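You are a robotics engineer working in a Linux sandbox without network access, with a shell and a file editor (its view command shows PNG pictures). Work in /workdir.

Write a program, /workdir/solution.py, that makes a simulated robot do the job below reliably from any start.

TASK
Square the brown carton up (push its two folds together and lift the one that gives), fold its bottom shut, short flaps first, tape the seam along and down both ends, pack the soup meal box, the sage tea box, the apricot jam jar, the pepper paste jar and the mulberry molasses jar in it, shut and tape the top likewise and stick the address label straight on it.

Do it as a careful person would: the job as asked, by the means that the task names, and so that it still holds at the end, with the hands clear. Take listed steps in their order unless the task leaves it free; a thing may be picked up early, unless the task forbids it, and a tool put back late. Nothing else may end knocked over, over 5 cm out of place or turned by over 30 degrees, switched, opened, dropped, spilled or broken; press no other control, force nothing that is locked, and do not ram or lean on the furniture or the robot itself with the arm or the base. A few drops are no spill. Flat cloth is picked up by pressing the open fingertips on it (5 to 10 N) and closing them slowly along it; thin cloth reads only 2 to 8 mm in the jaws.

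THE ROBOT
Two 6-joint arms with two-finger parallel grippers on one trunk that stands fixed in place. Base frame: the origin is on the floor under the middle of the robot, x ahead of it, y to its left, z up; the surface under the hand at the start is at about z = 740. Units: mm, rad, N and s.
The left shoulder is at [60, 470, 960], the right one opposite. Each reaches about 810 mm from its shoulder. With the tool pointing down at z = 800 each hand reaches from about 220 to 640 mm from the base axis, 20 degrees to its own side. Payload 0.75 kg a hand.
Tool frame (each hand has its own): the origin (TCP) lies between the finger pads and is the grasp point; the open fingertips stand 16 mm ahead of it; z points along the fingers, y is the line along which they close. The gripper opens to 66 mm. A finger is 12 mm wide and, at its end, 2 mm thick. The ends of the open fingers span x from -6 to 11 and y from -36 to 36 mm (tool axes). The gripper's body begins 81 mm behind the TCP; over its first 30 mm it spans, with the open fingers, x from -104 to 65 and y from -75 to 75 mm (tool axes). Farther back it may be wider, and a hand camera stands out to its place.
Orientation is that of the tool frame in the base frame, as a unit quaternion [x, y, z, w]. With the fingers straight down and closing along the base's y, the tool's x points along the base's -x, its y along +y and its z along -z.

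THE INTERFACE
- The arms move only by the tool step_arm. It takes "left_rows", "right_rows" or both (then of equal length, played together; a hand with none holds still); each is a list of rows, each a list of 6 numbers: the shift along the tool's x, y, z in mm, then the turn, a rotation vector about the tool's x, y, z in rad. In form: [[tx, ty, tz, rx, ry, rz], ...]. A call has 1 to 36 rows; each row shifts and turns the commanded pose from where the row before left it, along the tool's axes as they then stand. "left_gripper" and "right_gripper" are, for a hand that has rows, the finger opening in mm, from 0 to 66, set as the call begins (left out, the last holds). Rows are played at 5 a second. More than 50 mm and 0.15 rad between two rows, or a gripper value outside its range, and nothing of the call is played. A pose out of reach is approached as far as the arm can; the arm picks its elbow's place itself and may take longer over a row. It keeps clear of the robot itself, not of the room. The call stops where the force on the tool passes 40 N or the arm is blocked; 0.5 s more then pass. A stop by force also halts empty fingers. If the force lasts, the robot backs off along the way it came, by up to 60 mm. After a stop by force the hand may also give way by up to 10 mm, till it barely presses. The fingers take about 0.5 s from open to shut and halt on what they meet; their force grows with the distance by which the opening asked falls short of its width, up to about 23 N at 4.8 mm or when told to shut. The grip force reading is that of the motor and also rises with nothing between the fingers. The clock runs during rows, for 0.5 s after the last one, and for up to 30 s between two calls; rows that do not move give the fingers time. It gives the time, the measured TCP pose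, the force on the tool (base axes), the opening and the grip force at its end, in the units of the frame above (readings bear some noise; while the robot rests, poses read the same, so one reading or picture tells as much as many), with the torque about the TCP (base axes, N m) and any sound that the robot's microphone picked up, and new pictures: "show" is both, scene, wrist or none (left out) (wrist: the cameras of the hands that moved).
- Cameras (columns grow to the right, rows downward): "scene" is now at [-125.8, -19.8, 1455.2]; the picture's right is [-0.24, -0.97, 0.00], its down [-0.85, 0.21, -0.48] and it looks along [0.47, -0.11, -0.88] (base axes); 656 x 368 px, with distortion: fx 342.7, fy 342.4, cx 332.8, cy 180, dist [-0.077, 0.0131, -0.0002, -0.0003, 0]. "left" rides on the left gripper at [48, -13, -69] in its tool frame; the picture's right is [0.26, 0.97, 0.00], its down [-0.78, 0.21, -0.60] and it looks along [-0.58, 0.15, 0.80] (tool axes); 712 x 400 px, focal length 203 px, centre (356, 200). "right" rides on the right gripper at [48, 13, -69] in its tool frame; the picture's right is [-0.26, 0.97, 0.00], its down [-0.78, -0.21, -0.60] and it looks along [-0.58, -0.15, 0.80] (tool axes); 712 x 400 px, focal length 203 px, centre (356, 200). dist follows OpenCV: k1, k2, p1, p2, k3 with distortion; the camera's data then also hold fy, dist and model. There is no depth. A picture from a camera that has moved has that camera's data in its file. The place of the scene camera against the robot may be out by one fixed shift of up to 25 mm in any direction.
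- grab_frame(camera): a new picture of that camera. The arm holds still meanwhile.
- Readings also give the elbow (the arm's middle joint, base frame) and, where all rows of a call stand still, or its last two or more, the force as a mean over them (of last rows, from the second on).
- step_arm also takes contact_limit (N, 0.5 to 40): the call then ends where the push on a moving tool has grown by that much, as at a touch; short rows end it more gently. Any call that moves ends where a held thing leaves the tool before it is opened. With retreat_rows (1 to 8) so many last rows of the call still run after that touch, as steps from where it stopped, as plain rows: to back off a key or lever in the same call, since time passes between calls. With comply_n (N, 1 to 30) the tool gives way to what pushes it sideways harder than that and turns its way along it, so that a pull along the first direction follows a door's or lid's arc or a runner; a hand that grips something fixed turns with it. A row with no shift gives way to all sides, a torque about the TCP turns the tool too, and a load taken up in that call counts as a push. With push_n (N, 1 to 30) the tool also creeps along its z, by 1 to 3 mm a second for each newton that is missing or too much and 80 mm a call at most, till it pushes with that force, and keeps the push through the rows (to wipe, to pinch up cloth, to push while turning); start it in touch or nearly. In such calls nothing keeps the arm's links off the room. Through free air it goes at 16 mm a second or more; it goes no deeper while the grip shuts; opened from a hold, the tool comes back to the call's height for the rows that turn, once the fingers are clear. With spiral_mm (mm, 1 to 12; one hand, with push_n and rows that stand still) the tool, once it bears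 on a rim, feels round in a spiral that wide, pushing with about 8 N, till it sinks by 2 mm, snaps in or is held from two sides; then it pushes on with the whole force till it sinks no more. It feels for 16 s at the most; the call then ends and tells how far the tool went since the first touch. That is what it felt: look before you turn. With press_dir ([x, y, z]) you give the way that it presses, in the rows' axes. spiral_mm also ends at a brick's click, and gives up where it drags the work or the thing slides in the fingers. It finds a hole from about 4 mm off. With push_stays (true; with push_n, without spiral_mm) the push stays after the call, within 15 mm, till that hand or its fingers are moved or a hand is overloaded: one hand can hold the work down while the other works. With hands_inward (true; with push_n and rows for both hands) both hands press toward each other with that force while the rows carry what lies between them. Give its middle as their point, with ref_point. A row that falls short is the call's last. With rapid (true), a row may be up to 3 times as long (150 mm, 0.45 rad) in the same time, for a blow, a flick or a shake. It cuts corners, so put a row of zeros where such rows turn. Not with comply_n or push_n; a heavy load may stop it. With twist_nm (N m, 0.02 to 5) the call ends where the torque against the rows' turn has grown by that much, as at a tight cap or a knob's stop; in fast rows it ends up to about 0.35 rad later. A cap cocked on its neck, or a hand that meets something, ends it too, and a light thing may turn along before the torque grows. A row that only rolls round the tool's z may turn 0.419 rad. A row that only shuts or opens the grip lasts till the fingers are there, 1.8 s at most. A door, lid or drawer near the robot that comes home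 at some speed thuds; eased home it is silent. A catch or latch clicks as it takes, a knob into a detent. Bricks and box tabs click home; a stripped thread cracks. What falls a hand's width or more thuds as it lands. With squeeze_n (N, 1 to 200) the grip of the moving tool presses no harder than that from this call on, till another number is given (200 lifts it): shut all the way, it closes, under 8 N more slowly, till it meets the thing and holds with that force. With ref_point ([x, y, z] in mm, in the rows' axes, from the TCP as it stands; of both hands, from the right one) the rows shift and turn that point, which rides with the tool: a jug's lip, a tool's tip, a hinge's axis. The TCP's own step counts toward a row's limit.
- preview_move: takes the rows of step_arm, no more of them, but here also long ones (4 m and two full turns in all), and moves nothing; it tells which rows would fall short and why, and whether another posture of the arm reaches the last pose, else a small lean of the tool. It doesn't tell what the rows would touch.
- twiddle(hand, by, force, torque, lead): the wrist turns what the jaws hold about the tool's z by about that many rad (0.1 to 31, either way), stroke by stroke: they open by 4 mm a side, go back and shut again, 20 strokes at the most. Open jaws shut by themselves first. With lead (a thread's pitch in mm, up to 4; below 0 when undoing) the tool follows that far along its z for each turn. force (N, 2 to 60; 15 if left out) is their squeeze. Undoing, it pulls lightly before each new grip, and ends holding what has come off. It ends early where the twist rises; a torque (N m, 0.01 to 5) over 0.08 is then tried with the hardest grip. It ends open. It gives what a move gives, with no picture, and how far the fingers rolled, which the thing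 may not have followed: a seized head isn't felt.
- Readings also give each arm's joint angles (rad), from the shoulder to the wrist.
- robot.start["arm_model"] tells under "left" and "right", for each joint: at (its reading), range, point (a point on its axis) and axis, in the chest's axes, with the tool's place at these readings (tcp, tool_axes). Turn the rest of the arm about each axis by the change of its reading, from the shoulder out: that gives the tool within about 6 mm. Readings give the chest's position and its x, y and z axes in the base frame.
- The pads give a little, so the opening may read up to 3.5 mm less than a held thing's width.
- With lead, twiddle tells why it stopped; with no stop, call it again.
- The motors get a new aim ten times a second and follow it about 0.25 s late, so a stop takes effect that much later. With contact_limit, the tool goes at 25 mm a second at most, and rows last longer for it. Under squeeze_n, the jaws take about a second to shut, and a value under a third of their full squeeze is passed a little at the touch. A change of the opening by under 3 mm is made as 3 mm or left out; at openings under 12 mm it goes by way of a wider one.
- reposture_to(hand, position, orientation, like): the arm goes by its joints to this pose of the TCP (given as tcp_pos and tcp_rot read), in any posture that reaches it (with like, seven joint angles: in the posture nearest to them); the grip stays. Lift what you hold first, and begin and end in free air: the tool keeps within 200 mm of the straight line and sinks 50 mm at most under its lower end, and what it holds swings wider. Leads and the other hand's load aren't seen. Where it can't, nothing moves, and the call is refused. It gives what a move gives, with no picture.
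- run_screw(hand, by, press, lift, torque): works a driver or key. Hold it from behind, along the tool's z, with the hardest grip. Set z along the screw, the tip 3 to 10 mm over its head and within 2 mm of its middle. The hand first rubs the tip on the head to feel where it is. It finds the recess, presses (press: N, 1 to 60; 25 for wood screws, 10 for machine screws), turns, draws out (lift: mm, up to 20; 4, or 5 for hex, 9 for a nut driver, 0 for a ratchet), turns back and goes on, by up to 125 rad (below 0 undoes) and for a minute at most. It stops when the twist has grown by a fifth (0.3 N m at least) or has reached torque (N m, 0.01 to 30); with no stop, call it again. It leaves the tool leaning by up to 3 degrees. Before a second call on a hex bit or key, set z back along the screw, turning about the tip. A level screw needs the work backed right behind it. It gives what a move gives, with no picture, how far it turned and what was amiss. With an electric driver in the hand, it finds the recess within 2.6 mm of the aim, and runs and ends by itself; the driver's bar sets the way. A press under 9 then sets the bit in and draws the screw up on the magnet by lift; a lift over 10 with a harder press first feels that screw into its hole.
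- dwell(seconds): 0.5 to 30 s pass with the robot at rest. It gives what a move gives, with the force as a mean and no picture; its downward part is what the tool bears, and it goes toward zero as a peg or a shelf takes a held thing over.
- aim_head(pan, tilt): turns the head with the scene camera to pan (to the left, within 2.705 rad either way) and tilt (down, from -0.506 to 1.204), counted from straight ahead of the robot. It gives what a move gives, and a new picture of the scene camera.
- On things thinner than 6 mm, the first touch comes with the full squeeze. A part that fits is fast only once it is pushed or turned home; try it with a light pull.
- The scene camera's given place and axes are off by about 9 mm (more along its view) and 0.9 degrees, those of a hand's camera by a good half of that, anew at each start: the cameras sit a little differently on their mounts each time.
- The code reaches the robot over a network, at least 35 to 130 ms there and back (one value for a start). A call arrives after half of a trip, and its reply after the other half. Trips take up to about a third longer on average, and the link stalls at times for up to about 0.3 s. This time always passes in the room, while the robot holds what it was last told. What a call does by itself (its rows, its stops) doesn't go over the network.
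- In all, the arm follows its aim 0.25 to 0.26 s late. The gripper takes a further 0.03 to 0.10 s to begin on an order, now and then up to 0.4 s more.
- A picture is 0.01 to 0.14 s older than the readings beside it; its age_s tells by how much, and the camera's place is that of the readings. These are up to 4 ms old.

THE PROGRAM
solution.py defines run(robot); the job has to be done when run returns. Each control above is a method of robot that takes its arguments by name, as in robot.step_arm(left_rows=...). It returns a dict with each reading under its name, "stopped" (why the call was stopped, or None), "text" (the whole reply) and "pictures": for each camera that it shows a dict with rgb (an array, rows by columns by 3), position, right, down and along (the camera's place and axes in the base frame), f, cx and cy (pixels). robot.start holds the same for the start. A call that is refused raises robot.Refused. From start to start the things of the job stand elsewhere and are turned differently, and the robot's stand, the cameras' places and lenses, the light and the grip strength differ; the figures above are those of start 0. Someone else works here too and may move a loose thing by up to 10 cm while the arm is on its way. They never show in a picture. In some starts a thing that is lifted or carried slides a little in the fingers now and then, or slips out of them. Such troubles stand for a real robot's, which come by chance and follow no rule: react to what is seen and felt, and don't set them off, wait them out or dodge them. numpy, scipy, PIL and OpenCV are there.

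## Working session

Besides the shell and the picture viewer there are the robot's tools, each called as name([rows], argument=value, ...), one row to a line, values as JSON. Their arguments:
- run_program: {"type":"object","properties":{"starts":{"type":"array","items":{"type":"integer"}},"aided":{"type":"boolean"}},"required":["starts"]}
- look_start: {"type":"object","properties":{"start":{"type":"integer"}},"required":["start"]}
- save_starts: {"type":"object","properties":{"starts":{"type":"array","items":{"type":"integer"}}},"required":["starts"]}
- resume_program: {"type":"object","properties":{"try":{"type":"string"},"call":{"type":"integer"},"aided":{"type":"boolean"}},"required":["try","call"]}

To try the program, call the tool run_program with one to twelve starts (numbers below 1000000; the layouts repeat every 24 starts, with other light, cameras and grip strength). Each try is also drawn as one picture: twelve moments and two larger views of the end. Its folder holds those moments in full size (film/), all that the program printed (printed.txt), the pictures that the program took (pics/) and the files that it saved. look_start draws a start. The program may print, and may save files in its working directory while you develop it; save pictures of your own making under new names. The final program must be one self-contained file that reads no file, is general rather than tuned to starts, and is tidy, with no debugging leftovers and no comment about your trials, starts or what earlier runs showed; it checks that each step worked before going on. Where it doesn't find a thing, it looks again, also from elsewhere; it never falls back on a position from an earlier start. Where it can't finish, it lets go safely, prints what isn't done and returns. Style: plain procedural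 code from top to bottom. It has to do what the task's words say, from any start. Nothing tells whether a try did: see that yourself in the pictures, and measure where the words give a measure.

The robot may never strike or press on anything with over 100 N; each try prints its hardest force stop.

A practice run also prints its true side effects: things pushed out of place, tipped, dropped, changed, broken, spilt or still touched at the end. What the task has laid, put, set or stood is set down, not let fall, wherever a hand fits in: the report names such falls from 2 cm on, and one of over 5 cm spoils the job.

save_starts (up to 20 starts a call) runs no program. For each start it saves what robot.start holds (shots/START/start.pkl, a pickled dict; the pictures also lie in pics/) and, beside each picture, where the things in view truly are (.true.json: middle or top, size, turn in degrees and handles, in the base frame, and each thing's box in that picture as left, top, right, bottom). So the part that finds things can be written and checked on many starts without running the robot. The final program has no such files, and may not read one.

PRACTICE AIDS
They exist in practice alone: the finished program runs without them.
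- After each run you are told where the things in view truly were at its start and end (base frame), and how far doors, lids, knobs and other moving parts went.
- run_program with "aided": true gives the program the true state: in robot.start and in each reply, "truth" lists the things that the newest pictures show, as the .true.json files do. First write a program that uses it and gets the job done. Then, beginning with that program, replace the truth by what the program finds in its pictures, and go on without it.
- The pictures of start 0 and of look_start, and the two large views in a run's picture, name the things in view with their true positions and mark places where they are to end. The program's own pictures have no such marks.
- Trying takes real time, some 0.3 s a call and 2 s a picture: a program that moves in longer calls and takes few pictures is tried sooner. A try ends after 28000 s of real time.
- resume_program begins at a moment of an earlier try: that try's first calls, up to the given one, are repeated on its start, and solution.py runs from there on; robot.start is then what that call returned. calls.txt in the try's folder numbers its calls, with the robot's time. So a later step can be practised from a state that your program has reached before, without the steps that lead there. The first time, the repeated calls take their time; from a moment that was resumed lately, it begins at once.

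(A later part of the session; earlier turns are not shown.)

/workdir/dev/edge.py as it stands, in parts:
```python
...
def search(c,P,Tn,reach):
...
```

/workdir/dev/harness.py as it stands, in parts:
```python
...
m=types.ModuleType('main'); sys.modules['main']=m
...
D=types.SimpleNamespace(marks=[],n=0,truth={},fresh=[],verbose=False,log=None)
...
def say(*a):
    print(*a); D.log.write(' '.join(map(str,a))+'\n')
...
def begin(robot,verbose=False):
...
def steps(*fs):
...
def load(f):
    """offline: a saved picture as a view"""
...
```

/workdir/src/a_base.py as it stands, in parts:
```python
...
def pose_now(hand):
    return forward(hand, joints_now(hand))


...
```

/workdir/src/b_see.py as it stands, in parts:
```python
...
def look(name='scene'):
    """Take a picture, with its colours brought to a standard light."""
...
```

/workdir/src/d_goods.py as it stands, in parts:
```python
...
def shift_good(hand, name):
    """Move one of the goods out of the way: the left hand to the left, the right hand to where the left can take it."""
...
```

```bash
cd /workdir; cat > tmp/dist.py <<'E'
import sys,glob,pickle,os,re,numpy as np
for d in sorted(sum((glob.glob('/workdir/runs/%s*'%a) for a in sys.argv[1:]),[])):
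    log=open(d+'/log.txt').read(); last={}; out=[]
    L={int(m.group(1)):m.group(2) for m in re.finditer(r'(?m)^#(\d+) (.*)',log)}
    for f in sorted(glob.glob(d+'/im/*.pkl')):
        n=int(os.path.basename(f)[:3]); p=pickle.load(open(f,'rb'))
        for t in p['truth'] or []:
            if 'carton ' in t['name'] or 'centre' not in t: continue
            c=np.array(t['centre']); k=t['name']
            if k in last and np.linalg.norm(c-last[k][1])>15 and k!='brown carton':
                n0=last[k][0]; between=' '.join(L.get(i,'') for i in range(n0,n+1))
                if not re.search('carry|set_down|stow|lead_gun|gun_back|take_gun|label',between) or abs(t.get('tilt',0))>20 and 'gun' not in k and 'label' not in k: out.append('%s %d-%d %s->%s t%d [%s]'%(k[:8],n0,n,last[k][1].astype(int),c.astype(int),t.get('tilt',0),' '.join(dict.fromkeys(L.get(i,' x').split()[0] for i in range(n0,n+1)))[:130]))
            last[k]=n,c
    print(d[14:],*out,sep='\n   ')
E
python3 tmp/dist.py 141 142 133 130; grep -h arrival runs/142_start{9,10,24}/log.txt | sed 's/  */ /g' | cut -c1-90
```

```text
130_start1
130_start2
130_start3
   soup mea 417-424 [346 -85 761]->[ 346 -242  761] t0 [is_packed.look travel.swing push_carton.set_grip push_carton views_from_elsewhere.look]
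   sage tea 417-424 [341 -88 788]->[ 341 -245  788] t0 [is_packed.look travel.swing push_carton.set_grip push_carton views_from_elsewhere.look]
   apricot  417-424 [338  61 778]->[341 -96 778] t0 [is_packed.look travel.swing push_carton.set_grip push_carton views_from_elsewhere.look]
   pepper p 417-424 [383   2 776]->[ 385 -156  776] t6 [is_packed.look travel.swing push_carton.set_grip push_carton views_from_elsewhere.look]
   mulberry 417-424 [308  -3 776]->[ 310 -160  776] t6 [is_packed.look travel.swing push_carton.set_grip push_carton views_from_elsewhere.look]
130_start4
   soup mea 82-89 [406  44 754]->[413 103 754] t0 [pick_up.look shift_good.pick_up travel.swing]
133_start1
133_start2
133_start4
   pepper p 52-59 [372 189 770]->[348 144 770] t0 [pick_up.look shift_good.pick_up travel.swing]
133_start5
   sage tea 102-111 [484 156 753]->[394 178 753] t0 [pick_up.look shift_good.pick_up pick_up.set_grip travel.swing]
   soup mea 577-584 [352 -87 761]->[ 352 -247  761] t0 [is_packed.look travel.swing push_carton.set_grip push_carton views_from_elsewhere.look]
   sage tea 577-584 [352 -89 788]->[ 352 -249  788] t0 [is_packed.look travel.swing push_carton.set_grip push_carton views_from_elsewhere.look]
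   apricot  577-584 [351  62 778]->[355 -98 778] t0 [is_packed.look travel.swing push_carton.set_grip push_carton views_from_elsewhere.look]
   pepper p 577-584 [393   0 776]->[ 396 -161  776] t6 [is_packed.look travel.swing push_carton.set_grip push_carton views_from_elsewhere.look]
   mulberry 577-584 [318  -4 776]->[ 320 -162  776] t5 [is_packed.look travel.swing push_carton.set_grip push_carton views_from_elsewhere.look]
141_start6
   pepper p 52-61 [391 120 770]->[326  48 770] t0 [pick_up.look shift_good.pick_up pick_up.set_grip travel.swing]
   soup mea 465-472 [344 -87 761]->[ 345 -246  761] t0 [is_packed.look travel.swing push_carton.set_grip push_carton views_from_elsewhere.look]
   sage tea 465-472 [339 -88 788]->[ 340 -247  788] t0 [is_packed.look travel.swing push_carton.set_grip push_carton views_from_elsewhere.look]
   apricot  465-472 [338  64 778]->[342 -95 778] t0 [is_packed.look travel.swing push_carton.set_grip push_carton views_from_elsewhere.look]
   pepper p 465-472 [381   3 776]->[ 384 -157  776] t6 [is_packed.look travel.swing push_carton.set_grip push_carton views_from_elsewhere.look]
   mulberry 465-472 [303   2 776]->[ 306 -157  776] t6 [is_packed.look travel.swing push_carton.set_grip push_carton views_from_elsewhere.look]
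141_start7
   mulberry 436-445 [572 340 770]->[495 328 770] t0 [pick_up.look pack.pick_up pick_up.set_grip travel.swing]
   soup mea 468-475 [339 -75 761]->[ 340 -240  761] t0 [is_packed.look travel.swing push_carton.set_grip push_carton views_from_elsewhere.look]
   sage tea 468-475 [335 -77 788]->[ 337 -242  788] t0 [is_packed.look travel.swing push_carton.set_grip push_carton views_from_elsewhere.look]
   apricot  468-475 [327  70 778]->[335 -94 778] t0 [is_packed.look travel.swing push_carton.set_grip push_carton views_from_elsewhere.look]
   pepper p 468-475 [374  13 776]->[ 379 -153  776] t7 [is_packed.look travel.swing push_carton.set_grip push_carton views_from_elsewhere.look]
   mulberry 468-475 [299   4 776]->[ 304 -158  776] t6 [is_packed.look travel.swing push_carton.set_grip push_carton views_from_elsewhere.look]
141_start8
   soup mea 429-436 [338 -78 761]->[ 340 -242  761] t0 [is_packed.look travel.swing push_carton.set_grip push_carton views_from_elsewhere.look]
   sage tea 429-436 [338 -77 788]->[ 340 -241  788] t0 [is_packed.look travel.swing push_carton.set_grip push_carton views_from_elsewhere.look]
   apricot  429-436 [330  70 778]->[341 -94 778] t0 [is_packed.look travel.swing push_carton.set_grip push_carton views_from_elsewhere.look]
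   pepper p 429-436 [376  11 776]->[ 384 -156  776] t6 [is_packed.look travel.swing push_carton.set_grip push_carton views_from_elsewhere.look]
   mulberry 429-436 [299   5 776]->[ 307 -157  776] t6 [is_packed.look travel.swing push_carton.set_grip push_carton views_from_elsewhere.look]
141_start9
142_start10
   soup mea 429-436 [349 -90 761]->[ 354 -245  761] t0 [is_packed.look travel.swing push_carton.set_grip push_carton views_from_elsewhere.look]
   sage tea 429-436 [349 -89 788]->[ 353 -244  788] t0 [is_packed.look travel.swing push_carton.set_grip push_carton views_from_elsewhere.look]
   apricot  429-436 [339  60 778]->[351 -94 778] t0 [is_packed.look travel.swing push_carton.set_grip push_carton views_from_elsewhere.look]
   pepper p 429-436 [384   3 776]->[ 393 -153  776] t6 [is_packed.look travel.swing push_carton.set_grip push_carton views_from_elsewhere.look]
   mulberry 429-436 [310  -5 776]->[ 318 -157  776] t6 [is_packed.look travel.swing push_carton.set_grip push_carton views_from_elsewhere.look]
142_start11
   soup mea 413-420 [344 -87 761]->[ 347 -246  761] t0 [is_packed.look travel.swing push_carton.set_grip push_carton views_from_elsewhere.look]
   sage tea 413-420 [344 -84 788]->[ 346 -243  788] t0 [is_packed.look travel.swing push_carton.set_grip push_carton views_from_elsewhere.look]
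   apricot  413-420 [341  64 778]->[349 -95 778] t0 [is_packed.look travel.swing push_carton.set_grip push_carton views_from_elsewhere.look]
   pepper p 413-420 [383   8 777]->[ 389 -153  777] t7 [is_packed.look travel.swing push_carton.set_grip push_carton views_from_elsewhere.look]
   mulberry 413-420 [304   0 776]->[ 309 -157  776] t6 [is_packed.look travel.swing push_carton.set_grip push_carton views_from_elsewhere.look]
142_start24
   soup mea 486-493 [341 -85 761]->[ 343 -246  761] t0 [is_packed.look travel.swing push_carton.set_grip push_carton views_from_elsewhere.look]
   sage tea 486-493 [339 -82 788]->[ 341 -243  788] t0 [is_packed.look travel.swing push_carton.set_grip push_carton views_from_elsewhere.look]
   apricot  486-493 [338  64 778]->[341 -97 778] t0 [is_packed.look travel.swing push_carton.set_grip push_carton views_from_elsewhere.look]
   pepper p 486-493 [379   2 776]->[ 381 -159  776] t6 [is_packed.look travel.swing push_carton.set_grip push_carton views_from_elsewhere.look]
   mulberry 486-493 [302   0 776]->[ 304 -161  776] t6 [is_packed.look travel.swing push_carton.set_grip push_carton views_from_elsewhere.look]
142_start25
   soup mea 429-436 [348 -83 761]->[ 350 -240  761] t0 [is_packed.look travel.swing push_carton.set_grip push_carton views_from_elsewhere.look]
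   sage tea 429-436 [348 -85 788]->[ 350 -242  788] t0 [is_packed.look travel.swing push_carton.set_grip push_carton views_from_elsewhere.look]
   apricot  429-436 [342  63 778]->[350 -94 778] t0 [is_packed.look travel.swing push_carton.set_grip push_carton views_from_elsewhere.look]
   pepper p 429-436 [387   5 776]->[ 392 -154  776] t6 [is_packed.look travel.swing push_carton.set_grip push_carton views_from_elsewhere.look]
   mulberry 429-436 [311  -1 776]->[ 316 -157  776] t6 [is_packed.look travel.swing push_carton.set_grip push_carton views_from_elsewhere.look]
142_start26
142_start9
   soup mea 471-478 [346 -86 761]->[ 347 -240  761] t0 [is_packed.look travel.swing push_carton.set_grip push_carton views_from_elsewhere.look]
   sage tea 471-478 [344 -86 788]->[ 345 -241  788] t0 [is_packed.look travel.swing push_carton.set_grip push_carton views_from_elsewhere.look]
   apricot  471-478 [341  59 778]->[347 -96 778] t0 [is_packed.look travel.swing push_carton.set_grip push_carton views_from_elsewhere.look]
   pepper p 471-478 [384  -2 776]->[ 388 -158  776] t6 [is_packed.look travel.swing push_carton.set_grip push_carton views_from_elsewhere.look]
   mulberry 471-478 [308  -7 776]->[ 312 -161  776] t5 [is_packed.look travel.swing push_carton.set_grip push_carton views_from_elsewhere.look]
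 arrival apricot jam jar [350. 122. 0.] [349.6 123. 0. ]
 arrival soup meal box [423. 98. 1.] [423.8 88. 0.5]
 arrival mulberry molasses jar [344. 241. 0.] [345.2 241.5 -0. ]
 arrival soup meal box [482. 485. -90.] [482.4 485.9 -89.8]
 arrival pepper paste jar [491. 287. 0.] [492.2 287. 0. ]
 arrival sage tea box [455. 212. -90.] [461.6 212.9 -89.7]
 arrival gun [ 382. -486. 10.] None
 arrival soup meal box [478. 489. 0.] [477.2 489.5 -0. ]
 arrival sage tea box [481. 385. -60.] [481.6 385.8 -60.1]
 arrival apricot jam jar [580. 488. -0.] [579.4 488.1 0. ]
 arrival pepper paste jar [579. 412. -0.] [579.5 412.5 0. ]
 arrival mulberry molasses jar [380. 488. 0.] [380.4 489. 0. ]
 arrival gun [ 385. -485. 10.] None
 arrival apricot jam jar [366. 7. 0.] [366.7 6. 0. ]
 arrival pepper paste jar [312. 115. 0.] [312.4 114. 0. ]
 arrival sage tea box [527. 176. 79.] [526.6 175.5 78.9]
 arrival soup meal box [477. 57. 40.] [476.7 57.1 39.6]
 arrival gun [ 373. -590. 9.] [ 363.2 -592.1 9. ]
 arrival soup meal box [581. 296. -30.] [581.5 296.5 -30.1]
 arrival sage tea box [402. 386. -90.] [401.8 386.3 -90. ]
 arrival apricot jam jar [580. 387. 0.] [579.7 387.2 -0. ]
 arrival pepper paste jar [500. 387. 0.] [500.4 386.4 0. ]
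 arrival mulberry molasses jar [326. 264. -0.] [327.6 262.1 0. ]
 arrival gun [ 378. -589. 8.] [ 373.3 -590. 9.2]
 arrival mulberry molasses jar [291. 123. 0.] [292. 122.1 0. ]
 arrival sage tea box [387. 184. -61.] [386.5 184.2 -61.5]
 arrival apricot jam jar [270. 206. 0.] [271.2 206.6 0. ]
 arrival pepper paste jar [532. 98. 0.] [533.3 96.5 -0. ]
 arrival soup meal box [428. 32. -46.] None
 arrival soup meal box [401. -36. -90.] [401.1 -35.4 -90.2]
 arrival gun [ 333. -638. 11.] [ 339.1 -636.3 10.8]
 arrival soup meal box [301. 295. 0.] [299.9 295.3 0.4]
 arrival sage tea box [479. 338. 60.] None
 arrival apricot jam jar [378. 340. 0.] [380.1 340.5 0. ]
 arrival pepper paste jar [580. 266. -0.] [580.4 265.6 -0. ]
 arrival mulberry molasses jar [577. 341. 0.] [578. 341.3 0. ]
 arrival gun [ 336. -638. 10.] [ 342.5 -636.5 10.1]
```

```bash
cd /workdir; sed -i '/arrival/d' src/d_goods.py src/g_tape.py; sed -n '/== survey/,/== clear_goods/p' runs/142_start26/log.txt | grep -v "lag\|set_grip\|settle" | cut -c1-60 | sed 's/F\[.*//' | paste - - - ; python3 - <<'E'
import pickle,glob
for f in sorted(glob.glob('/workdir/runs/142_start26/im/*.pkl')):
    for t in pickle.load(open(f,'rb'))['truth'] or []:
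        if 'mulb' in t['name']: print(f[-8:-4],t['centre'],end='; ')
E
```

```text
== survey: call 50	#51 travel.swing l[435 160 891] 	#52 pick_up.look
#53 pick_up.look lW2	#54 shift_good.pick_up l[439 166 836] 	#55 shift_good.pick_up l[439 166 828] 
#56 shift_good.pick_up l[440 166 789] 	#57 pick_up.look	#58 pick_up.look C[462, -178, 742] y-61 t0 lW2
      arrival apricot jam jar [440. 165.   0.] [441.4 165.3 	#60 shift_good.carry l[581 428 862] 	#61 shift_good.set_down l[580 428 813] 
#62 shift_good.set_down l[580 428 804] 	#63 shift_good.set_down l[581 429 790] 	#65 shift_good.set_down l[581 427 863] 
#66 travel.swing l[454  67 865] 	#68 pick_up.look	#69 pick_up.look C[462, -178, 742] y-61 t0 bW178 lW2
#70 shift_good.pick_up l[458  74 809] 	#71 shift_good.pick_up l[459  73 803] 	#72 shift_good.pick_up l[458  74 764] 
#73 pick_up.look	#74 pick_up.look C[462, -178, 742] y-61 t0 bW178 lW2	      arrival soup meal box [459.  74.  82.] None
#76 shift_good.carry l[479 426 838] 	#77 shift_good.set_down l[479 427 789] 	#78 shift_good.set_down l[479 427 780] 
#79 shift_good.set_down l[480 427 764] 	#81 shift_good.set_down l[480 427 837] 	#82 travel.swing l[355  51 864] 
#84 pick_up.look	#85 pick_up.look C[462, -178, 742] y-61 t0 bW178 lW2	#86 shift_good.pick_up l[354  53 809] 
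#88 shift_good.pick_up l[356  55 802] 	#89 shift_good.pick_up l[358  56 764] 	#90 pick_up.look
#91 pick_up.look C[462, -178, 742] y-61 t0 bW178 lW2	      arrival sage tea box [357.  55. -19.] [358.   54.  -19	#93 shift_good.carry l[381 426 838] 
#94 shift_good.set_down l[378 427 788] 	#95 shift_good.set_down l[380 427 780] 	#96 shift_good.set_down l[380 427 764] 
#98 shift_good.set_down l[382 427 839] 	#99 travel.swing l[ 230  539 1081] 	== clear_goods: call 99
003s [408.0, 289.0, 770.0]; 004s [408.0, 289.0, 770.0]; 007l [408.0, 289.0, 770.0]; 010l [408.0, 289.0, 770.0]; 013l [408.0, 289.0, 770.0]; 016l [408.0, 289.0, 770.0]; 019l [408.0, 289.0, 770.0]; 022l [408.0, 289.0, 770.0]; 025l [408.0, 289.0, 770.0]; 029r [408.0, 289.0, 770.0]; 032r [408.0, 289.0, 770.0]; 035r [408.0, 289.0, 770.0]; 039r [408.0, 289.0, 770.0]; 042r [408.0, 289.0, 770.0]; 045r [408.0, 289.0, 770.0]; 048r [408.0, 289.0, 770.0]; 050s [408.0, 289.0, 770.0]; 053l [408.0, 289.0, 770.0]; 058l [408.0, 289.0, 770.0]; 069l [408.0, 289.0, 770.0]; 074l [408.0, 289.0, 770.0]; 085l [376.0, 343.0, 770.0]; 091l [376.0, 343.0, 770.0]; 102s [376.0, 343.0, 770.0]; 118s [376.0, 343.0, 770.0]; 133s [376.0, 343.0, 770.0]; 148s [376.0, 343.0, 770.0]; 157s [376.0, 343.0, 770.0]; 162s [376.0, 343.0, 770.0]; 164s [376.0, 343.0, 770.0]; 166s [376.0, 343.0, 770.0]; 170s [376.0, 343.0, 770.0]; 176s [376.0, 343.0, 770.0]; 178s [376.0, 343.0, 770.0]; 180s [376.0, 343.0, 770.0]; 183s [376.0, 343.0, 770.0]; 186s [376.0, 343.0, 770.0]; 192s [376.0, 343.0, 770.0]; 195s [376.0, 343.0, 770.0]; 201s [376.0, 343.0, 770.0]; 207s [376.0, 343.0, 770.0]; 211r [376.0, 343.0, 770.0]; 215r [376.0, 343.0, 770.0]; 222r [376.0, 343.0, 770.0]; 223s [376.0, 343.0, 770.0]; 259s [376.0, 343.0, 770.0]; 260s [376.0, 343.0, 770.0]; 264l [376.0, 343.0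, 770.0]; 269r [376.0, 343.0, 770.0]; 271s [376.0, 343.0, 770.0]; 278s [376.0, 343.0, 770.0]; 280s [376.0, 343.0, 770.0]; 282s [376.0, 343.0, 770.0]; 284s [376.0, 343.0, 770.0]; 288s [376.0, 343.0, 770.0]; 293s [376.0, 343.0, 770.0]; 294s [376.0, 343.0, 770.0]; 
```

```bash
cd /workdir; cp solution.py tmp/whole.py; cat > solution.py <<'E'
import sys; sys.path.insert(0,'/workdir/dev')
from harness import *
_go=m.go
def go2(hand,way,**k):
    if isinstance(way,list) and len(way)==25:
        for i in range(0,25,3):
            _go(hand,way[i:i+3],**k); look()
            say(pose_now(hand)[0].round(),[(t['name'][:4],t['centre'],t['tilt']) for t in D.fresh if t['name'][:4] in('soup','mulb')])
    else: return _go(hand,way,**k)
def probe():
    shift_good('left','apricot jam jar'); m.go=go2; shift_good('left','soup meal box')
def run(robot):
    begin(robot); steps(probe); say(*D.marks)
E
./ck 142_start26
```

```text
/142_start26 get_ready 3 | calibrate 49 | survey 49 | clear_goods 99 | square_up 156 | stand_bottom_up 169 | fold_shut 206 | tape 270 | turn_over 287 | failed 292
```

resume_program(try="142_start26", call=50, aided=true)

```text
start 26: the program ran to its end; ended at 126 s after 45 calls; force stops 0; side effects: none; picture: runs/143_start26/film.png
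truly, at the start (base frame, mm): brown carton middle [462.0, -178.0, 742.0], turned -61.0 degrees; soup meal box middle [467.0, 75.0, 754.0], turned 82.0 degrees; brown carton inside top [423.0, -200.0, 818.0], turned -61.0 degrees; sage tea box middle [364.0, 56.0, 753.0], turned 161.0 degrees; apricot jam jar middle [447.0, 167.0, 770.0], turned -81.0 degrees; pepper paste jar middle [564.0, 270.0, 770.0], turned 8.0 degrees; mulberry molasses jar middle [408.0, 289.0, 770.0], turned -156.0 degrees; address label middle [646.0, 110.0, 815.0], turned -62.0 degrees; label feeder middle [669.0, 122.0, 777.0], turned -62.0 degrees; brown carton left bottom flap middle [371.0, -189.0, 748.0], turned to 0.0 degrees (shut 90.0, open 0.0); brown carton left wall middle [445.0, -147.0, 748.0], turned to 2.0 degrees (shut 90.0, open 0.0); brown carton front bottom flap middle [385.0, -221.0, 742.0], turned to 0.0 degrees (shut 90.0, open 0.0); brown carton left top flap middle [519.0, -106.0, 748.0], turned to 0.0 degrees (shut 90.0, open 0.0); brown carton front top flap middle [540.0, -135.0, 742.0], turned to 0.0 degrees (shut 90.0, open 0.0); brown carton back bottom flap middle [458.0, -352.0, 751.0], turned to 0.0 degrees (shut 90.0, open 0.0)
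truly, at the end (base frame, mm): brown carton middle [462.0, -178.0, 742.0], turned -61.0 degrees; soup meal box middle [485.0, 428.0, 754.0], turned 90.0 degrees; brown carton inside top [423.0, -200.0, 818.0], turned -61.0 degrees; sage tea box middle [364.0, 56.0, 753.0], turned 161.0 degrees; apricot jam jar middle [587.0, 427.0, 770.0], turned -36.0 degrees; pepper paste jar middle [564.0, 270.0, 770.0], turned 8.0 degrees; mulberry molasses jar middle [408.0, 289.0, 770.0], turned -156.0 degrees; address label middle [646.0, 110.0, 815.0], turned -62.0 degrees; label feeder middle [669.0, 122.0, 777.0], turned -62.0 degrees; red tape gun middle [514.0, -506.0, 769.0], turned 10.0 degrees; brown carton back bottom flap middle [458.0, -352.0, 751.0], turned to 0.0 degrees (shut 90.0, open 0.0); brown carton right bottom flap middle [478.0, -381.0, 744.0], turned to -0.0 degrees (shut 90.0, open 0.0)
truly, parts that move: brown carton left bottom flap turns from 90 (shut) to 0 (open) degrees: 0 at the start, 0 to 0 on the way, 0 at the end; brown carton left wall turns from 90 (shut) to 0 (open) degrees: 2 at the start, 2 to 2 on the way, 2 at the end; brown carton front bottom flap turns from 90 (shut) to 0 (open) degrees: 0 at the start, 0 to 0 on the way, 0 at the end; brown carton left top flap turns from 90 (shut) to 0 (open) degrees: 0 at the start, 0 to 0 on the way, 0 at the end; brown carton front top flap turns from 90 (shut) to 0 (open) degrees: 0 at the start, 0 to 0 on the way, 0 at the end; brown carton back bottom flap turns from 90 (shut) to 0 (open) degrees: 0 at the start, 0 to 0 on the way, 0 at the end; brown carton back top flap turns from 90 (shut) to 0 (open) degrees: 0 at the start, 0 to 0 on the way, 0 at the end; brown carton back wall turns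 from 90 (shut) to 0 (open) degrees: 178 at the start, 178 to 178 on the way, 178 at the end
[461. 103. 837.] [('soup', [469.0, 106.0, 828.0], 0), ('mulb', [408.0, 289.0, 770.0], 0)]
[464. 148. 836.] [('soup', [471.0, 151.0, 827.0], 0), ('mulb', [408.0, 289.0, 770.0], 0)]
[468. 192. 836.] [('soup', [475.0, 195.0, 826.0], 0), ('mulb', [408.0, 289.0, 770.0], 0)]
[469. 235. 836.] [('soup', [476.0, 238.0, 826.0], 0), ('mulb', [408.0, 289.0, 770.0], 0)]
[473. 281. 836.] [('soup', [480.0, 283.0, 827.0], 0), ('mulb', [408.0, 289.0, 770.0], 0)]
[475. 323. 837.] [('soup', [482.0, 326.0, 828.0], 0), ('mulb', [408.0, 289.0, 770.0], 0)]
[477. 368. 836.] [('soup', [483.0, 370.0, 827.0], 0), ('mulb', [408.0, 289.0, 770.0], 0)]
[478. 412. 838.] [('soup', [484.0, 414.0, 828.0], 0), ('mulb', [408.0, 289.0, 770.0], 0)]
[479. 426. 837.] [('soup', [485.0, 427.0, 828.0], 0), ('mulb', [408.0, 289.0, 770.0], 0)]
probe 95
```

```bash
cd /workdir && ls && wc -l src/*.py dev/*.py && cat tmp/whole.py && cat dev/harness.py
```

```text
ck
dev
lg
m
mont.py
pics
runs
shots
solution.py
src
start0
tmp
z
   394 src/a_base.py
   220 src/b_see.py
   210 src/c_survey.py
    58 src/d_carton.py
   182 src/d_goods.py
   164 src/e_erect.py
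   110 src/f_close.py
   209 src/g_tape.py
    72 src/h_pack.py
   129 src/i_label.py
    65 src/z_run.py
    45 dev/dry.py
    56 dev/edge.py
   165 dev/harness.py
   140 dev/job.py
    47 dev/kin.py
    25 dev/lay.py
   169 dev/mot.py
    21 dev/survey0.py
    33 dev/vis.py
  2514 total
import sys; sys.path.insert(0,'/workdir/dev')
from harness import *
def run(robot):
    begin(robot); steps(*FROM()); say(*D.marks)
"""development only: loads src/*.py as one module, logs, checkpoints"""
import sys,glob,os,pickle,json,types,time,traceback,re
import numpy as np, cv2
np.set_printoptions(precision=1,suppress=True,linewidth=220)
def build():
    s=''.join(open(f).read() for f in sorted(glob.glob('/workdir/src/*.py')))
    return re.sub(r'(?m)^ *note\(.*\n','',s.replace('; peek()',''))
m=types.ModuleType('main'); sys.modules['main']=m
for f in sorted(glob.glob('/workdir/src/*.py')): exec(compile(open(f).read(),f,'exec'),m.__dict__)
from main import *
D=types.SimpleNamespace(marks=[],n=0,truth={},fresh=[],verbose=False,log=None)
def T(n): return D.truth[n]
def C(n): return vec(*D.truth[n]['centre'])
def tsum():
    out=[]
    for t in D.fresh:
        n=t['name'].replace('brown carton','C')
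        if 'moves' in t:
            if abs(t['now'])>1.5: out.append(n[2:].replace('bottom flap','B').replace('top flap','T').replace(' ','').replace('wall','W').replace('front','f').replace('back','b').replace('left','l').replace('right','r')+'%d'%t['now'])
        elif n=='C': out.append('C%s y%d t%d'%([int(x) for x in t['centre']],t['yaw'],t['tilt']))
    return ' '.join(sorted(out))
def say(*a):
    print(*a); D.log.write(' '.join(map(str,a))+'\n')
def note(*a): D.log.write(' '.join(map(str,a))+'\n')
class Proxy:
    def __init__(s,r): s.r=r; s.start=r.start; s.Refused=r.Refused
    def __getattr__(s,name):
        def f(**k):
            who=[x.name for x in traceback.extract_stack()[:-1] if '/src/' in x.filename and x.name not in('call','move','go','<lambda>')]
            D.n+=1
            try: r=getattr(s.r,name)(**k)
            except s.r.Refused as e: D.n-=1; note('#%d REFUSED'%D.n,who,str(e)[:200]); raise
            if r.get('truth') is not None and r.get('pictures'):
                D.fresh=r['truth']; D.truth.update({t['name']:t for t in r['truth']})
            rd=r if 'time_s' in r else state.reply
            for c,p in (r.get('pictures') or {}).items():
                cv2.imwrite(f'im/{D.n:03d}{c[0]}.png',p['rgb'][:,:,::-1])
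                pickle.dump(dict(data={a:b for a,b in p.items() if a!='rgb'},read={a:b for a,b in rd.items() if a not in('pictures','truth','arm_model')},truth=r.get('truth'),known=dict(D.truth),errors=state.errors,things=state.things,gains=state.gains),open(f'im/{D.n:03d}{c[0]}.pkl','wb'))
            line='#%d %s'%(D.n,'.'.join(who[-2:]) or name)
            for h in SIDE:
                if h+'_rows' in k or k.get('hand')==h:
                    p=forward(h,np.delete(rd[h+'_joint angles'],2)+state.errors[h][:6])[0]
                    line+=' %s%s F%s w%.0f'%(h[0],p.round().astype(int),np.round(rd[h+'_ft_force']).astype(int),rd[h+'_gripper_width'])
            line+=''.join(' '+l for l in r['text'].split('\n') if l.startswith('heard'))
            if r.get('stopped'): line+=' STOP '+str(r['stopped'])[:70]
            if r.get('pictures'): line+=' '+tsum()
            odd=r.get('stopped') and 'as much as was asked' not in r['text']
            (say if odd or (D.verbose and name!='dwell') else note)(line)
            return r
        return f
def checkpoint(name):
    d={k:v for k,v in vars(state).items() if k not in('robot','reply')}
    pickle.dump(dict(state=d,n=D.n,truth=D.truth,t=state.reply['time_s'],q=np.r_[joint_readings('left'),joint_readings('right')]),open('st/%04d.pkl'%D.n,'wb'))
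    note('== %s: call %d'%(name,D.n)); D.marks.append('%s %d'%(name,D.n))
def START(robot): return os.path.basename(os.getcwd()).split('_')[-1]
def begin(robot,verbose=False):
    os.makedirs('im',exist_ok=True); os.makedirs('st',exist_ok=True); D.log=open('log.txt','w',buffering=1); D.verbose=verbose
    m.start_up(Proxy(robot)); D.n=0
    D.truth={t['name']:t for t in robot.start.get('truth') or []}
    if robot.start['time_s']>0:
        q=np.r_[joint_readings('left'),joint_readings('right')]
        for f in sorted(glob.glob('/workdir/runs/*/st/*.pkl'),reverse=True):
            if int(f.split('/')[3][:3])<79: continue
            s=pickle.load(open(f,'rb'))
            if abs(s['t']-robot.start['time_s'])<4 and ('_'+START(robot)+'/') in f and np.abs(s['q']-q).max()<0.06 and s.get('start',START(robot))==START(robot):
                vars(state).update(s['state']); D.n=s['n']; D.truth=s['truth']
                L=[l.split() for l in open(f.split('/st/')[0]+'/calls.txt') if l[0].isdigit()]
                D.n=int(min(L,key=lambda l:abs(float(l[1])-robot.start['time_s'])+0.001*abs(int(l[0])-s['n']))[0]); return
        raise SystemExit('no checkpoint %s %s %s'%(robot.start['time_s'],q.round(2).tolist(),os.getcwd()))
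def steps(*fs):
    for f in fs:
        f,*a=f if isinstance(f,tuple) else (f,)
        t=time.process_time()
        try: f(*a)
        except Exception as e:
            say('FAILED',f.__name__,repr(e),[(x.name,x.lineno) for x in traceback.extract_tb(e.__traceback__)][1:]); checkpoint('failed'); look(); return False
        checkpoint(f.__name__)
    return True
def away():
    state.robot.r.aim_head(pan=2.6,tilt=-0.4)
def load(f):
    """offline: a saved picture as a view"""
    d=pickle.load(open(f[:-4]+'.pkl','rb')); name={'s':'scene','l':'left','r':'right'}[f[-5]]
    class R:
        def grab_frame(s,camera): return dict(d['read'],pictures={name:dict(d['data'],rgb=cv2.imread(f)[:,:,::-1])})
        def dwell(s,**k): return d['read']
    state.sounds=''; state.robot=R(); state.reply=d['read']; state.errors=d['errors']; state.things=d['things']; D.truth=d['known']; D.fresh=d['truth'] or []
    if d.get('gains'): state.gains=dict(d['gains'])
    elif getattr(D,'dir',None)!=os.path.dirname(f): state.gains={}
    D.dir=os.path.dirname(f)
    return look(name)
def bgr(v): return np.uint8(np.clip(v.shot.rgb[:,:,::-1],0,255)).copy()
def sheet(ims,cols,scale=1,name='/workdir/tmp/m.png'):
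    ims=[cv2.resize(i,None,fx=scale,fy=scale,interpolation=cv2.INTER_AREA if scale<1 else cv2.INTER_CUBIC) for i in ims]
    H,Wd=max(i.shape[0] for i in ims),max(i.shape[1] for i in ims); ims=[np.pad(i,((0,H-i.shape[0]),(0,Wd-i.shape[1]),(0,0))) for i in ims]
    ims+=[ims[0]*0]*(-len(ims)%cols); cv2.imwrite(name,np.vstack([np.hstack(ims[i:i+cols]) for i in range(0,len(ims),cols)]))
def dots(im,v,P,col=(0,255,255),s=1):
    for u in project(v,np.reshape(P,(-1,3)))*s:
        if 0<=u[0]<im.shape[1] and 0<=u[1]<im.shape[0]: im[int(u[1]),int(u[0])]=col
def pics(run,pat='*'): return sorted(glob.glob('/workdir/runs/%s/im/%s.png'%(run,pat)))
def terr():
    """errors of the noted places against the truth"""
    out=[]
    for n,p in state.places.items():
        k={'flat carton':'brown carton','tape gun':'red tape gun','label':'address label'}.get(n,n)
        if k not in D.truth: continue
        t=T(k); c=vec(*(t['handles'][0] if 'gun' in k else t['centre'])); e=p[:2]-c[:2]
        a=wrap(p[2]-t['yaw']-(90 if n in('flat carton','label') else 0),180)
        out.append('%s(%.0f,%.0f%s)'%(n[:4],*e,'' if 'jar' in n else ',%.0f'%a))
    return ' '.join(out)

_move=m.move
def _logged(ways,*a,**k):
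    r=_move(ways,*a,**k)
    note('      lag',*[(pose_now(h)[0]-state.aim[h][0]).round().astype(int) for h in ways])
    if getattr(D,'trace',None): D.trace(ways)
    return r
m.move=move=_logged

def cerr():
    """the noted carton place against the truth"""
    F={t['name'][13:]:t for t in D.fresh if t['name'].startswith('brown carton ')}
    if 'inside' in F and D.truth['brown carton'] in D.fresh:
        t=D.truth['brown carton']; c=vec(*(F['inside']['top'] if t['tilt']>45 else t['centre']))
        return 'cerr %s'%np.round([*(state.carton[:2]-c[:2]),wrap(state.carton[2]-t['yaw']-90,180)],1)
    return 'cerr ?'
_locate=m.locate_carton
def _loc(*a,**k):
    r=_locate(*a,**k); note('      carton',state.carton.round(),'skew %.0f'%r[0],r[1].round(),cerr()); return r
m.locate_carton=locate_carton=_loc

def gun_truth():
    """gun frame at the handle's middle, in the tool, from the truth"""
    t=T('red tape gun'); p,R=pose_now('right')
    hc=R.T@(vec(*t['handles'][0])-p); d=unit(R.T@(vec(*t['centre'])-vec(*t['handles'][0])))
    y=vec(0,1,0); z=unit(np.cross(d,y)); n=np.cross(z,d); a=np.arctan2(17,90.7)
    x=d*np.cos(a)-n*np.sin(a); G=np.column_stack([x,np.cross(z,x),z])
    return hc,G
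def gun_say():
    if not any(t['name']=='red tape gun' for t in D.fresh): return 'no gun'
    h,G=gun_truth(); return 'gun %s pitch %.1f give %.1f roller %s'%(h.round(1),np.degrees(np.arctan2(G[0,0],G[2,0])),np.degrees(np.arcsin(G[1,0])),(h+G@ROLLER).round())

def true_carton():
    F={t['name'][13:]:t for t in D.truth.values() if t['name'].startswith('brown carton ')}
    t=T('brown carton'); yaw=wrap(t['yaw']+90,180); c=vec(*t['centre'][:2],0)
    return vec(*(c+np.sign(state.carton[0]-c[0])*rot_z(yaw)@vec(77,0,0))[:2],yaw)
def gun_trace(rim,both=False):
    def f(ways):
        if len(ways)<2: return
        heard=[l for l in state.reply['text'].split('\n') if l.startswith('heard')]; w=opening('right'); rp=state.reply
        look(); fr=D.fresh
        out='#%d %s'%(D.n,' '.join(heard)[7:])
        if any(t['name']=='red tape gun' for t in D.fresh):
            c=true_carton(); h,G=gun_truth(); p,R=pose_now('right'); Z=rot_z(c[2]); o=Z.T@(p+R@(h+G@ROLLER)-vec(*c[:2],rim)); a=(Z.T@R@G)[:,0]
            gs=gun_seat(*state.gun); e=Z.T@(p+R@(gs[0]+gs[1]@ROLLER)-vec(*state.carton[:2],rim)); e[0]-=state.seam_ahead
            out+=' u%.0f z%.0f x%.0f (thinks %.0f) lean%.0f tilt%.0f give%.0f pitch%.0f'%(-o[1],o[2],o[0],e[0],np.degrees(np.arctan2(a[1],-a[2])),np.degrees(np.arcsin(a[0])),-np.degrees(np.arcsin(G[1,0])),np.degrees(np.arctan2(G[0,0],G[2,0])))
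        say(out,' '.join(x for x in tsum().split() if x[:2] in('bB','bT')))
        if both: look('right')
    D.trace=f

m.note=note
m.peek=lambda: look() if D.truth and getattr(D,'peek',True) else None
def FROM(name='get_ready',to=None):
    J=[tuple(j[1:]) for j in m.JOB]; names=[f[0].__name__+''.join('_%s'%str(a)[:4] for a in f[1:2]) for f in J]
    return J[names.index(name):names.index(to)+1 if to else None]
```

```bash
cd /workdir && cat src/z_run.py src/e_erect.py
```

```text
# ---------------------------------------------------------------- the job

def start_up(robot):
    state.robot, state.reply, state.places, state.gains = robot, robot.start, {}, {}
    state.sounds = ''
    state.things = {'unknown': block((450, 0), 0, (250, 900), TABLE + 80), 'stand': block((100, 0), 0, (100, 700), 835)}
    state.errors = {'scene': np.zeros(7), 'left': np.zeros(12), 'right': np.zeros(12)}
    state.aim, state.order, state.senses, state.trim, state.load = {}, {}, {}, {}, {}
    for hand in SIDE:
        state.aim[hand], state.order[hand], state.load[hand] = pose_now(hand), pose_reading(hand), NO_LOAD
        state.senses[hand], state.trim[hand] = np.zeros(6), np.zeros(6)


def get_ready():
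    park('left', 'right')
    call('aim_head', pan=-0.25, tilt=0.93)


def stand_bottom_up():
    stand_up(BOTTOM_RIM, max(345, state.table_front + 92), -198)


def stand_top_up():
    stand_up(TOP_RIM, max(348, state.table_front + 92), -22)


def let_go():
    """Put down what the hands hold and take them clear."""
    for hand in SIDE:
        try:
            if hand == 'right' and 'tape gun' in state.places and 'tape gun' not in state.things:
                go(hand, raised(pose_now(hand), 120), step=15)
                put_gun_back()
            elif state.load[hand][0]:
                go(hand, raised(pose_now(hand), TABLE + 20 - pose_now(hand)[0][2]), step=5, contact_limit=8)
        except (Trouble, state.robot.Refused) as trouble:
            print(f'The {hand} hand could not put down what it holds: {trouble}.')
        state.load[hand] = NO_LOAD
        call('step_arm', **{hand + '_rows': [[0] * 6] * 3 + [[0, 0, -20, 0, 0, 0]] * 4, hand + '_gripper': 66})


# What a step is there for, the step, and its arguments.
JOB = [
    ('find the things', get_ready), ('find the things', calibrate), ('find the things', survey),
    ('make room for the carton', clear_goods),
    ('square the carton up', square_up), ('square the carton up', stand_bottom_up),
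    ('fold the bottom shut', fold_shut, BOTTOM_RIM), ('tape the bottom', tape, BOTTOM_RIM),
    ('turn the carton over', turn_over), ('turn the carton over', stand_top_up), ('spread the top flaps', spread_flaps),
    *((f'pack the {name}', pack, name) for name in GOODS),
    ('shut the top', push_carton, 'left', -180, SPREAD), ('shut the top', fold_shut, TOP_RIM),
    ('tape the top', tape, TOP_RIM), ('stick the label on', stick_label)]


def run(robot):
    start_up(robot)
    for done, (_, step, *arguments) in enumerate(JOB):
        try:
            step(*arguments)
        except (Trouble, robot.Refused) as trouble:
            let_go()
            print(f'Stopped: {trouble}. Not done:', ', '.join(dict.fromkeys(aim for aim, *_ in JOB[done:])) + '.')
            return
    print('The carton is taped at both ends, packed and labelled.')


# ---------------------------------------------------------------- setting the carton up

def drag_flat_carton():
    """Slide the flat carton under the fingertips of both hands to where they have room at its folds."""
    def over(hand, hold, part, height=0):
        point = placed(vec(*hold[:2], TABLE + 12 + height), *place + part * (goal - place))
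        return tip_at(point, facing(heading(point - shoulder(hand)), hold[2]))

    def hold_for(hand, ys, share):
        for hold in itertools.product((0, -40, -90, 40), ys, (15, 25, 35, 45, 0)):
            way = [over(hand, hold, 0, 70)] + [over(hand, hold, part) for part in (0, share / 2, share)]
            if reachable(hand, way) and min(clearance(hull(pose, 0), ['flat carton']) for pose in way) > 12:
                return hold
        return None

    def pulling(hand, part):
        pull = unit(over(hand, holds[hand], part + 0.01)[0] - over(hand, holds[hand], part)[0])
        return pressing(hand, over(hand, holds[hand], part, heights[hand]), 2.5 * pull + vec(0, 0, -7))

    gun = state.places['tape gun']
    goal, both = vec(max(320, gun[0] - 70), gun[1] + 433, 0), {'left': (70, 30), 'right': (-200, -160)}
    for _ in range(6):
        park('left', 'right')
        place, heights = find_anywhere('flat carton', find_flat_carton), {}
        if (np.abs(place - goal) < (15, 15, 5)).all():
            return place
        for share, spots in ((1, both), (0.5, both), (0.5, {'right': (-74,)}), (0.5, {'left': (-74,)})):
            holds = {hand: hold_for(hand, ys, share) for hand, ys in spots.items()}
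            if all(holds.values()):
                break
        else:
            break
        for hand, hold in holds.items():
            travel(hand, over(hand, hold, 0, 70))
            set_grip(hand, 0)
            heights[hand] = touch_down(hand, over(hand, hold, 0))
        move({hand: [pulling(hand, part) for part in np.linspace(0, share, 8)] for hand in holds}, step=8)
        move({hand: [raised(pose_now(hand), height) for height in (10, 70)] for hand in holds}, step=12)
    raise Trouble('the flat carton cannot be slid into place')


def fold_aim(hand, place, level, lean, angle, force=0, off=0):
    """A hand's aim at its fold of the lying carton, whose short walls stand at this angle and bear this force.

    The left hand is a stop on the table; the right one has the upper edge of its fingertips in the fold's
    notch. The carton is let slide to the right as it rises.
    """
    bending = np.interp(angle, (2, 5, 20), (-3, 0, 4)) * (force > 0)
    push = force * vec(0, cos(angle), -sin(angle)) + bending * vec(0, sin(angle), cos(angle))
    if hand == 'left':
        axes, tip = facing(-90, np.interp(angle, (40, 90), (35, 44)), -90), TIP
        point, push = vec(0, 113 + off, level), vec(0, -push[1], -2 - 0.4 * push[1])
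    else:
        axes, tip = facing(90, np.interp(angle, (40, 130), (lean, 0))), (-6, 0, 16)
        point = vec(0, -111 - 150 * cos(angle) - off, level + 2 + 150 * sin(angle))
    frame, slide = rot_z(place[2]), vec(0, np.interp(angle, (15, 50), (0, 50)), 0)
    return pressing(hand, tip_at(placed(point - slide, *place), frame @ axes, tip), frame @ push, tip)


def square_up():
    """Push the folds together, lift the right one and bend the walls past square, for they spring back."""
    def aim(hand, *stage):
        return fold_aim(hand, place, level[hand], lean, *stage)

    def push(hands, *stages):
        move({hand: [aim(hand, *stage) for stage in stages] for hand in hands}, step=6)

    lean = 36
    for _ in range(5):
        place, level = drag_flat_carton(), dict.fromkeys(SIDE, TABLE)
        for hand in SIDE:
            travel(hand, raised(aim(hand, 2, 0, 16), 70))
            set_grip(hand, 0 if hand == 'left' else 66)
            level[hand] += touch_down(hand, aim(hand, 2, 0, 16))
        push(SIDE, (2, 1, 12), (2, 1), (2, 10), (10, 10), (12, 20), (15, 20), (25, 13), (40, 9))
        span = np.linalg.norm(backed(pose_now('left'), -16)[0] - backed(pose_now('right'), -16)[0])
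        note('span', span); peek()
        if 348 < span < 364:
            break
        if span > 360:  # the carton has tilted as a whole
            push(SIDE, (25, 9), (12, 9), (8, 2), (8, 0, 25))
        lean += 3 if span > 360 else -3
        move({hand: backed(pose_now(hand), 80) for hand in SIDE}, step=15)
    else:
        raise Trouble('the flat carton does not open')
    push(SIDE, (50, 9), (60, 10), (70, 12), (80, 15), (93, 17))
    go('left', [raised(aim('left', 93, 0, off), height) for off, height in ((22, 6), (90, 110))], step=15)
    park('left')
    push(['right'], (100, 16), (110, 13), (120, 10), (130, 8), (138, 8))
    call('dwell', seconds=20)
    push(['right'], *((angle, 3) for angle in (130, 120, 110, 100)))
    nudge('right', (0, -20, 50))
    park('right')
    del state.things['flat carton']
    state.carton = place - 55 * rot_z(place[2])[:, 1]
    skew, _ = locate_carton(LYING)
    if abs(skew) > 12:
        raise Trouble('the carton does not stay square')


def stand_up(rim, x, y):
    """Take the lying carton by its upper near flap and stand it on its far end, with that flap's hinge at rim."""
    def holding(hinge, yaw, pitch, back=35):
        return backed((hinge, rot_z(yaw) @ rot_y(pitch) @ facing(10, 90, -90)), back)

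    for _ in range(3):
        yaw, start = state.carton[2], placed(vec(-50.5, 0, TABLE + 155), *state.carton)
        before = raised(holding(start, yaw, 25, 130), 60)
        travel('right', before)
        set_grip('right', 66)
        go('right', [raised(holding(start, yaw, 25, back), -12) for back in (120, 35)], step=15)
        go('right', holding(start, yaw, 25), step=4, wait=3, grip=0); peek()
        if opening('right') > 1.5:
            break
        set_grip('right', 66)
        go('right', [holding(start, yaw, 25, 120), before], step=15)
        park('right')
        locate_carton(LYING, OPEN, SHUT if rim == TOP_RIM else OPEN)
    else:
        raise Trouble('the carton cannot be taken by its flap')
    end = vec(x + 77, y, rim)
    state.load['right'] = 1, (0, 0, 90)
    go('right', [holding(start + vec(20, 0, 40), yaw, 35), holding(vec(end[0] - 70, start[1], 970), yaw, 55),
                 holding(vec(end[0] - 25, start[1], max(960, rim + 75)), yaw, 80), holding(end + vec(0, 0, 50), 0, 96)], step=15); peek()
    go('right', [holding(end + vec(0, 0, 20), 0, 96), holding(end + vec(0, 0, -2), 0, 92)], step=6); peek()
    state.load['right'] = NO_LOAD
    set_grip('right', 66)
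    go('right', backed(state.aim['right'], 90))
    state.carton = vec(x, y, 0)
    note_carton(rim + 77)
    park('right')


def turn_over():
    """Press both hands on the ends of the carton, whose taped bottom is up, and roll it away onto its side."""
    locate_carton(BOTTOM_RIM, SHUT)
    place = state.carton
    start = placed(vec(-48, 0, 0), *place)

    def aim(hand, tilt, height, off=0, force=0, pitch=84):
        s, part = SIDE[hand], sin(tilt)
        frame = rot_z((1 - part) * place[2])
        middle = start + part * (vec(400, -190, 0) - start) + vec(0, 0, TABLE + 148 * cos(tilt) + 126 * sin(tilt) + height)
        axes = frame @ rot_x(s * (90 - pitch)) @ rot_y(15 + tilt) @ facing(-90 * s, 90)
        return pressing(hand, tip_at(middle + s * (113.5 + off) * frame[:, 1], axes), -s * force * frame[:, 1])

    def both(*stages, **options):
        move({hand: [aim(hand, *stage) for stage in stages] for hand in SIDE}, **options)

    for hand in SIDE:
        travel(hand, aim(hand, 0, 130, 57, 0, 60))
        set_grip(hand, 36)
    both((0, 0, 32), step=20)
    both((0, 0), (0, 0, 0, 12), step=5); peek()
    both(*((tilt, 25, 0, 12) for tilt in range(0, 41, 10)), step=10, turn=0.07); peek()
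    both(*((tilt, 25, 0, 12) for tilt in range(50, 91, 10)), step=10, turn=0.07); peek()
    both((90, -6, 0, 12), (90, -6), (90, -6, 37), step=6); peek()
    both((90, 134, 77, 0, 60))
    state.carton = vec(378, -190, 0)
    note_carton(TABLE + 160, 50)
    park('left', 'right')
    locate_carton(LYING, OPEN, SHUT)
```

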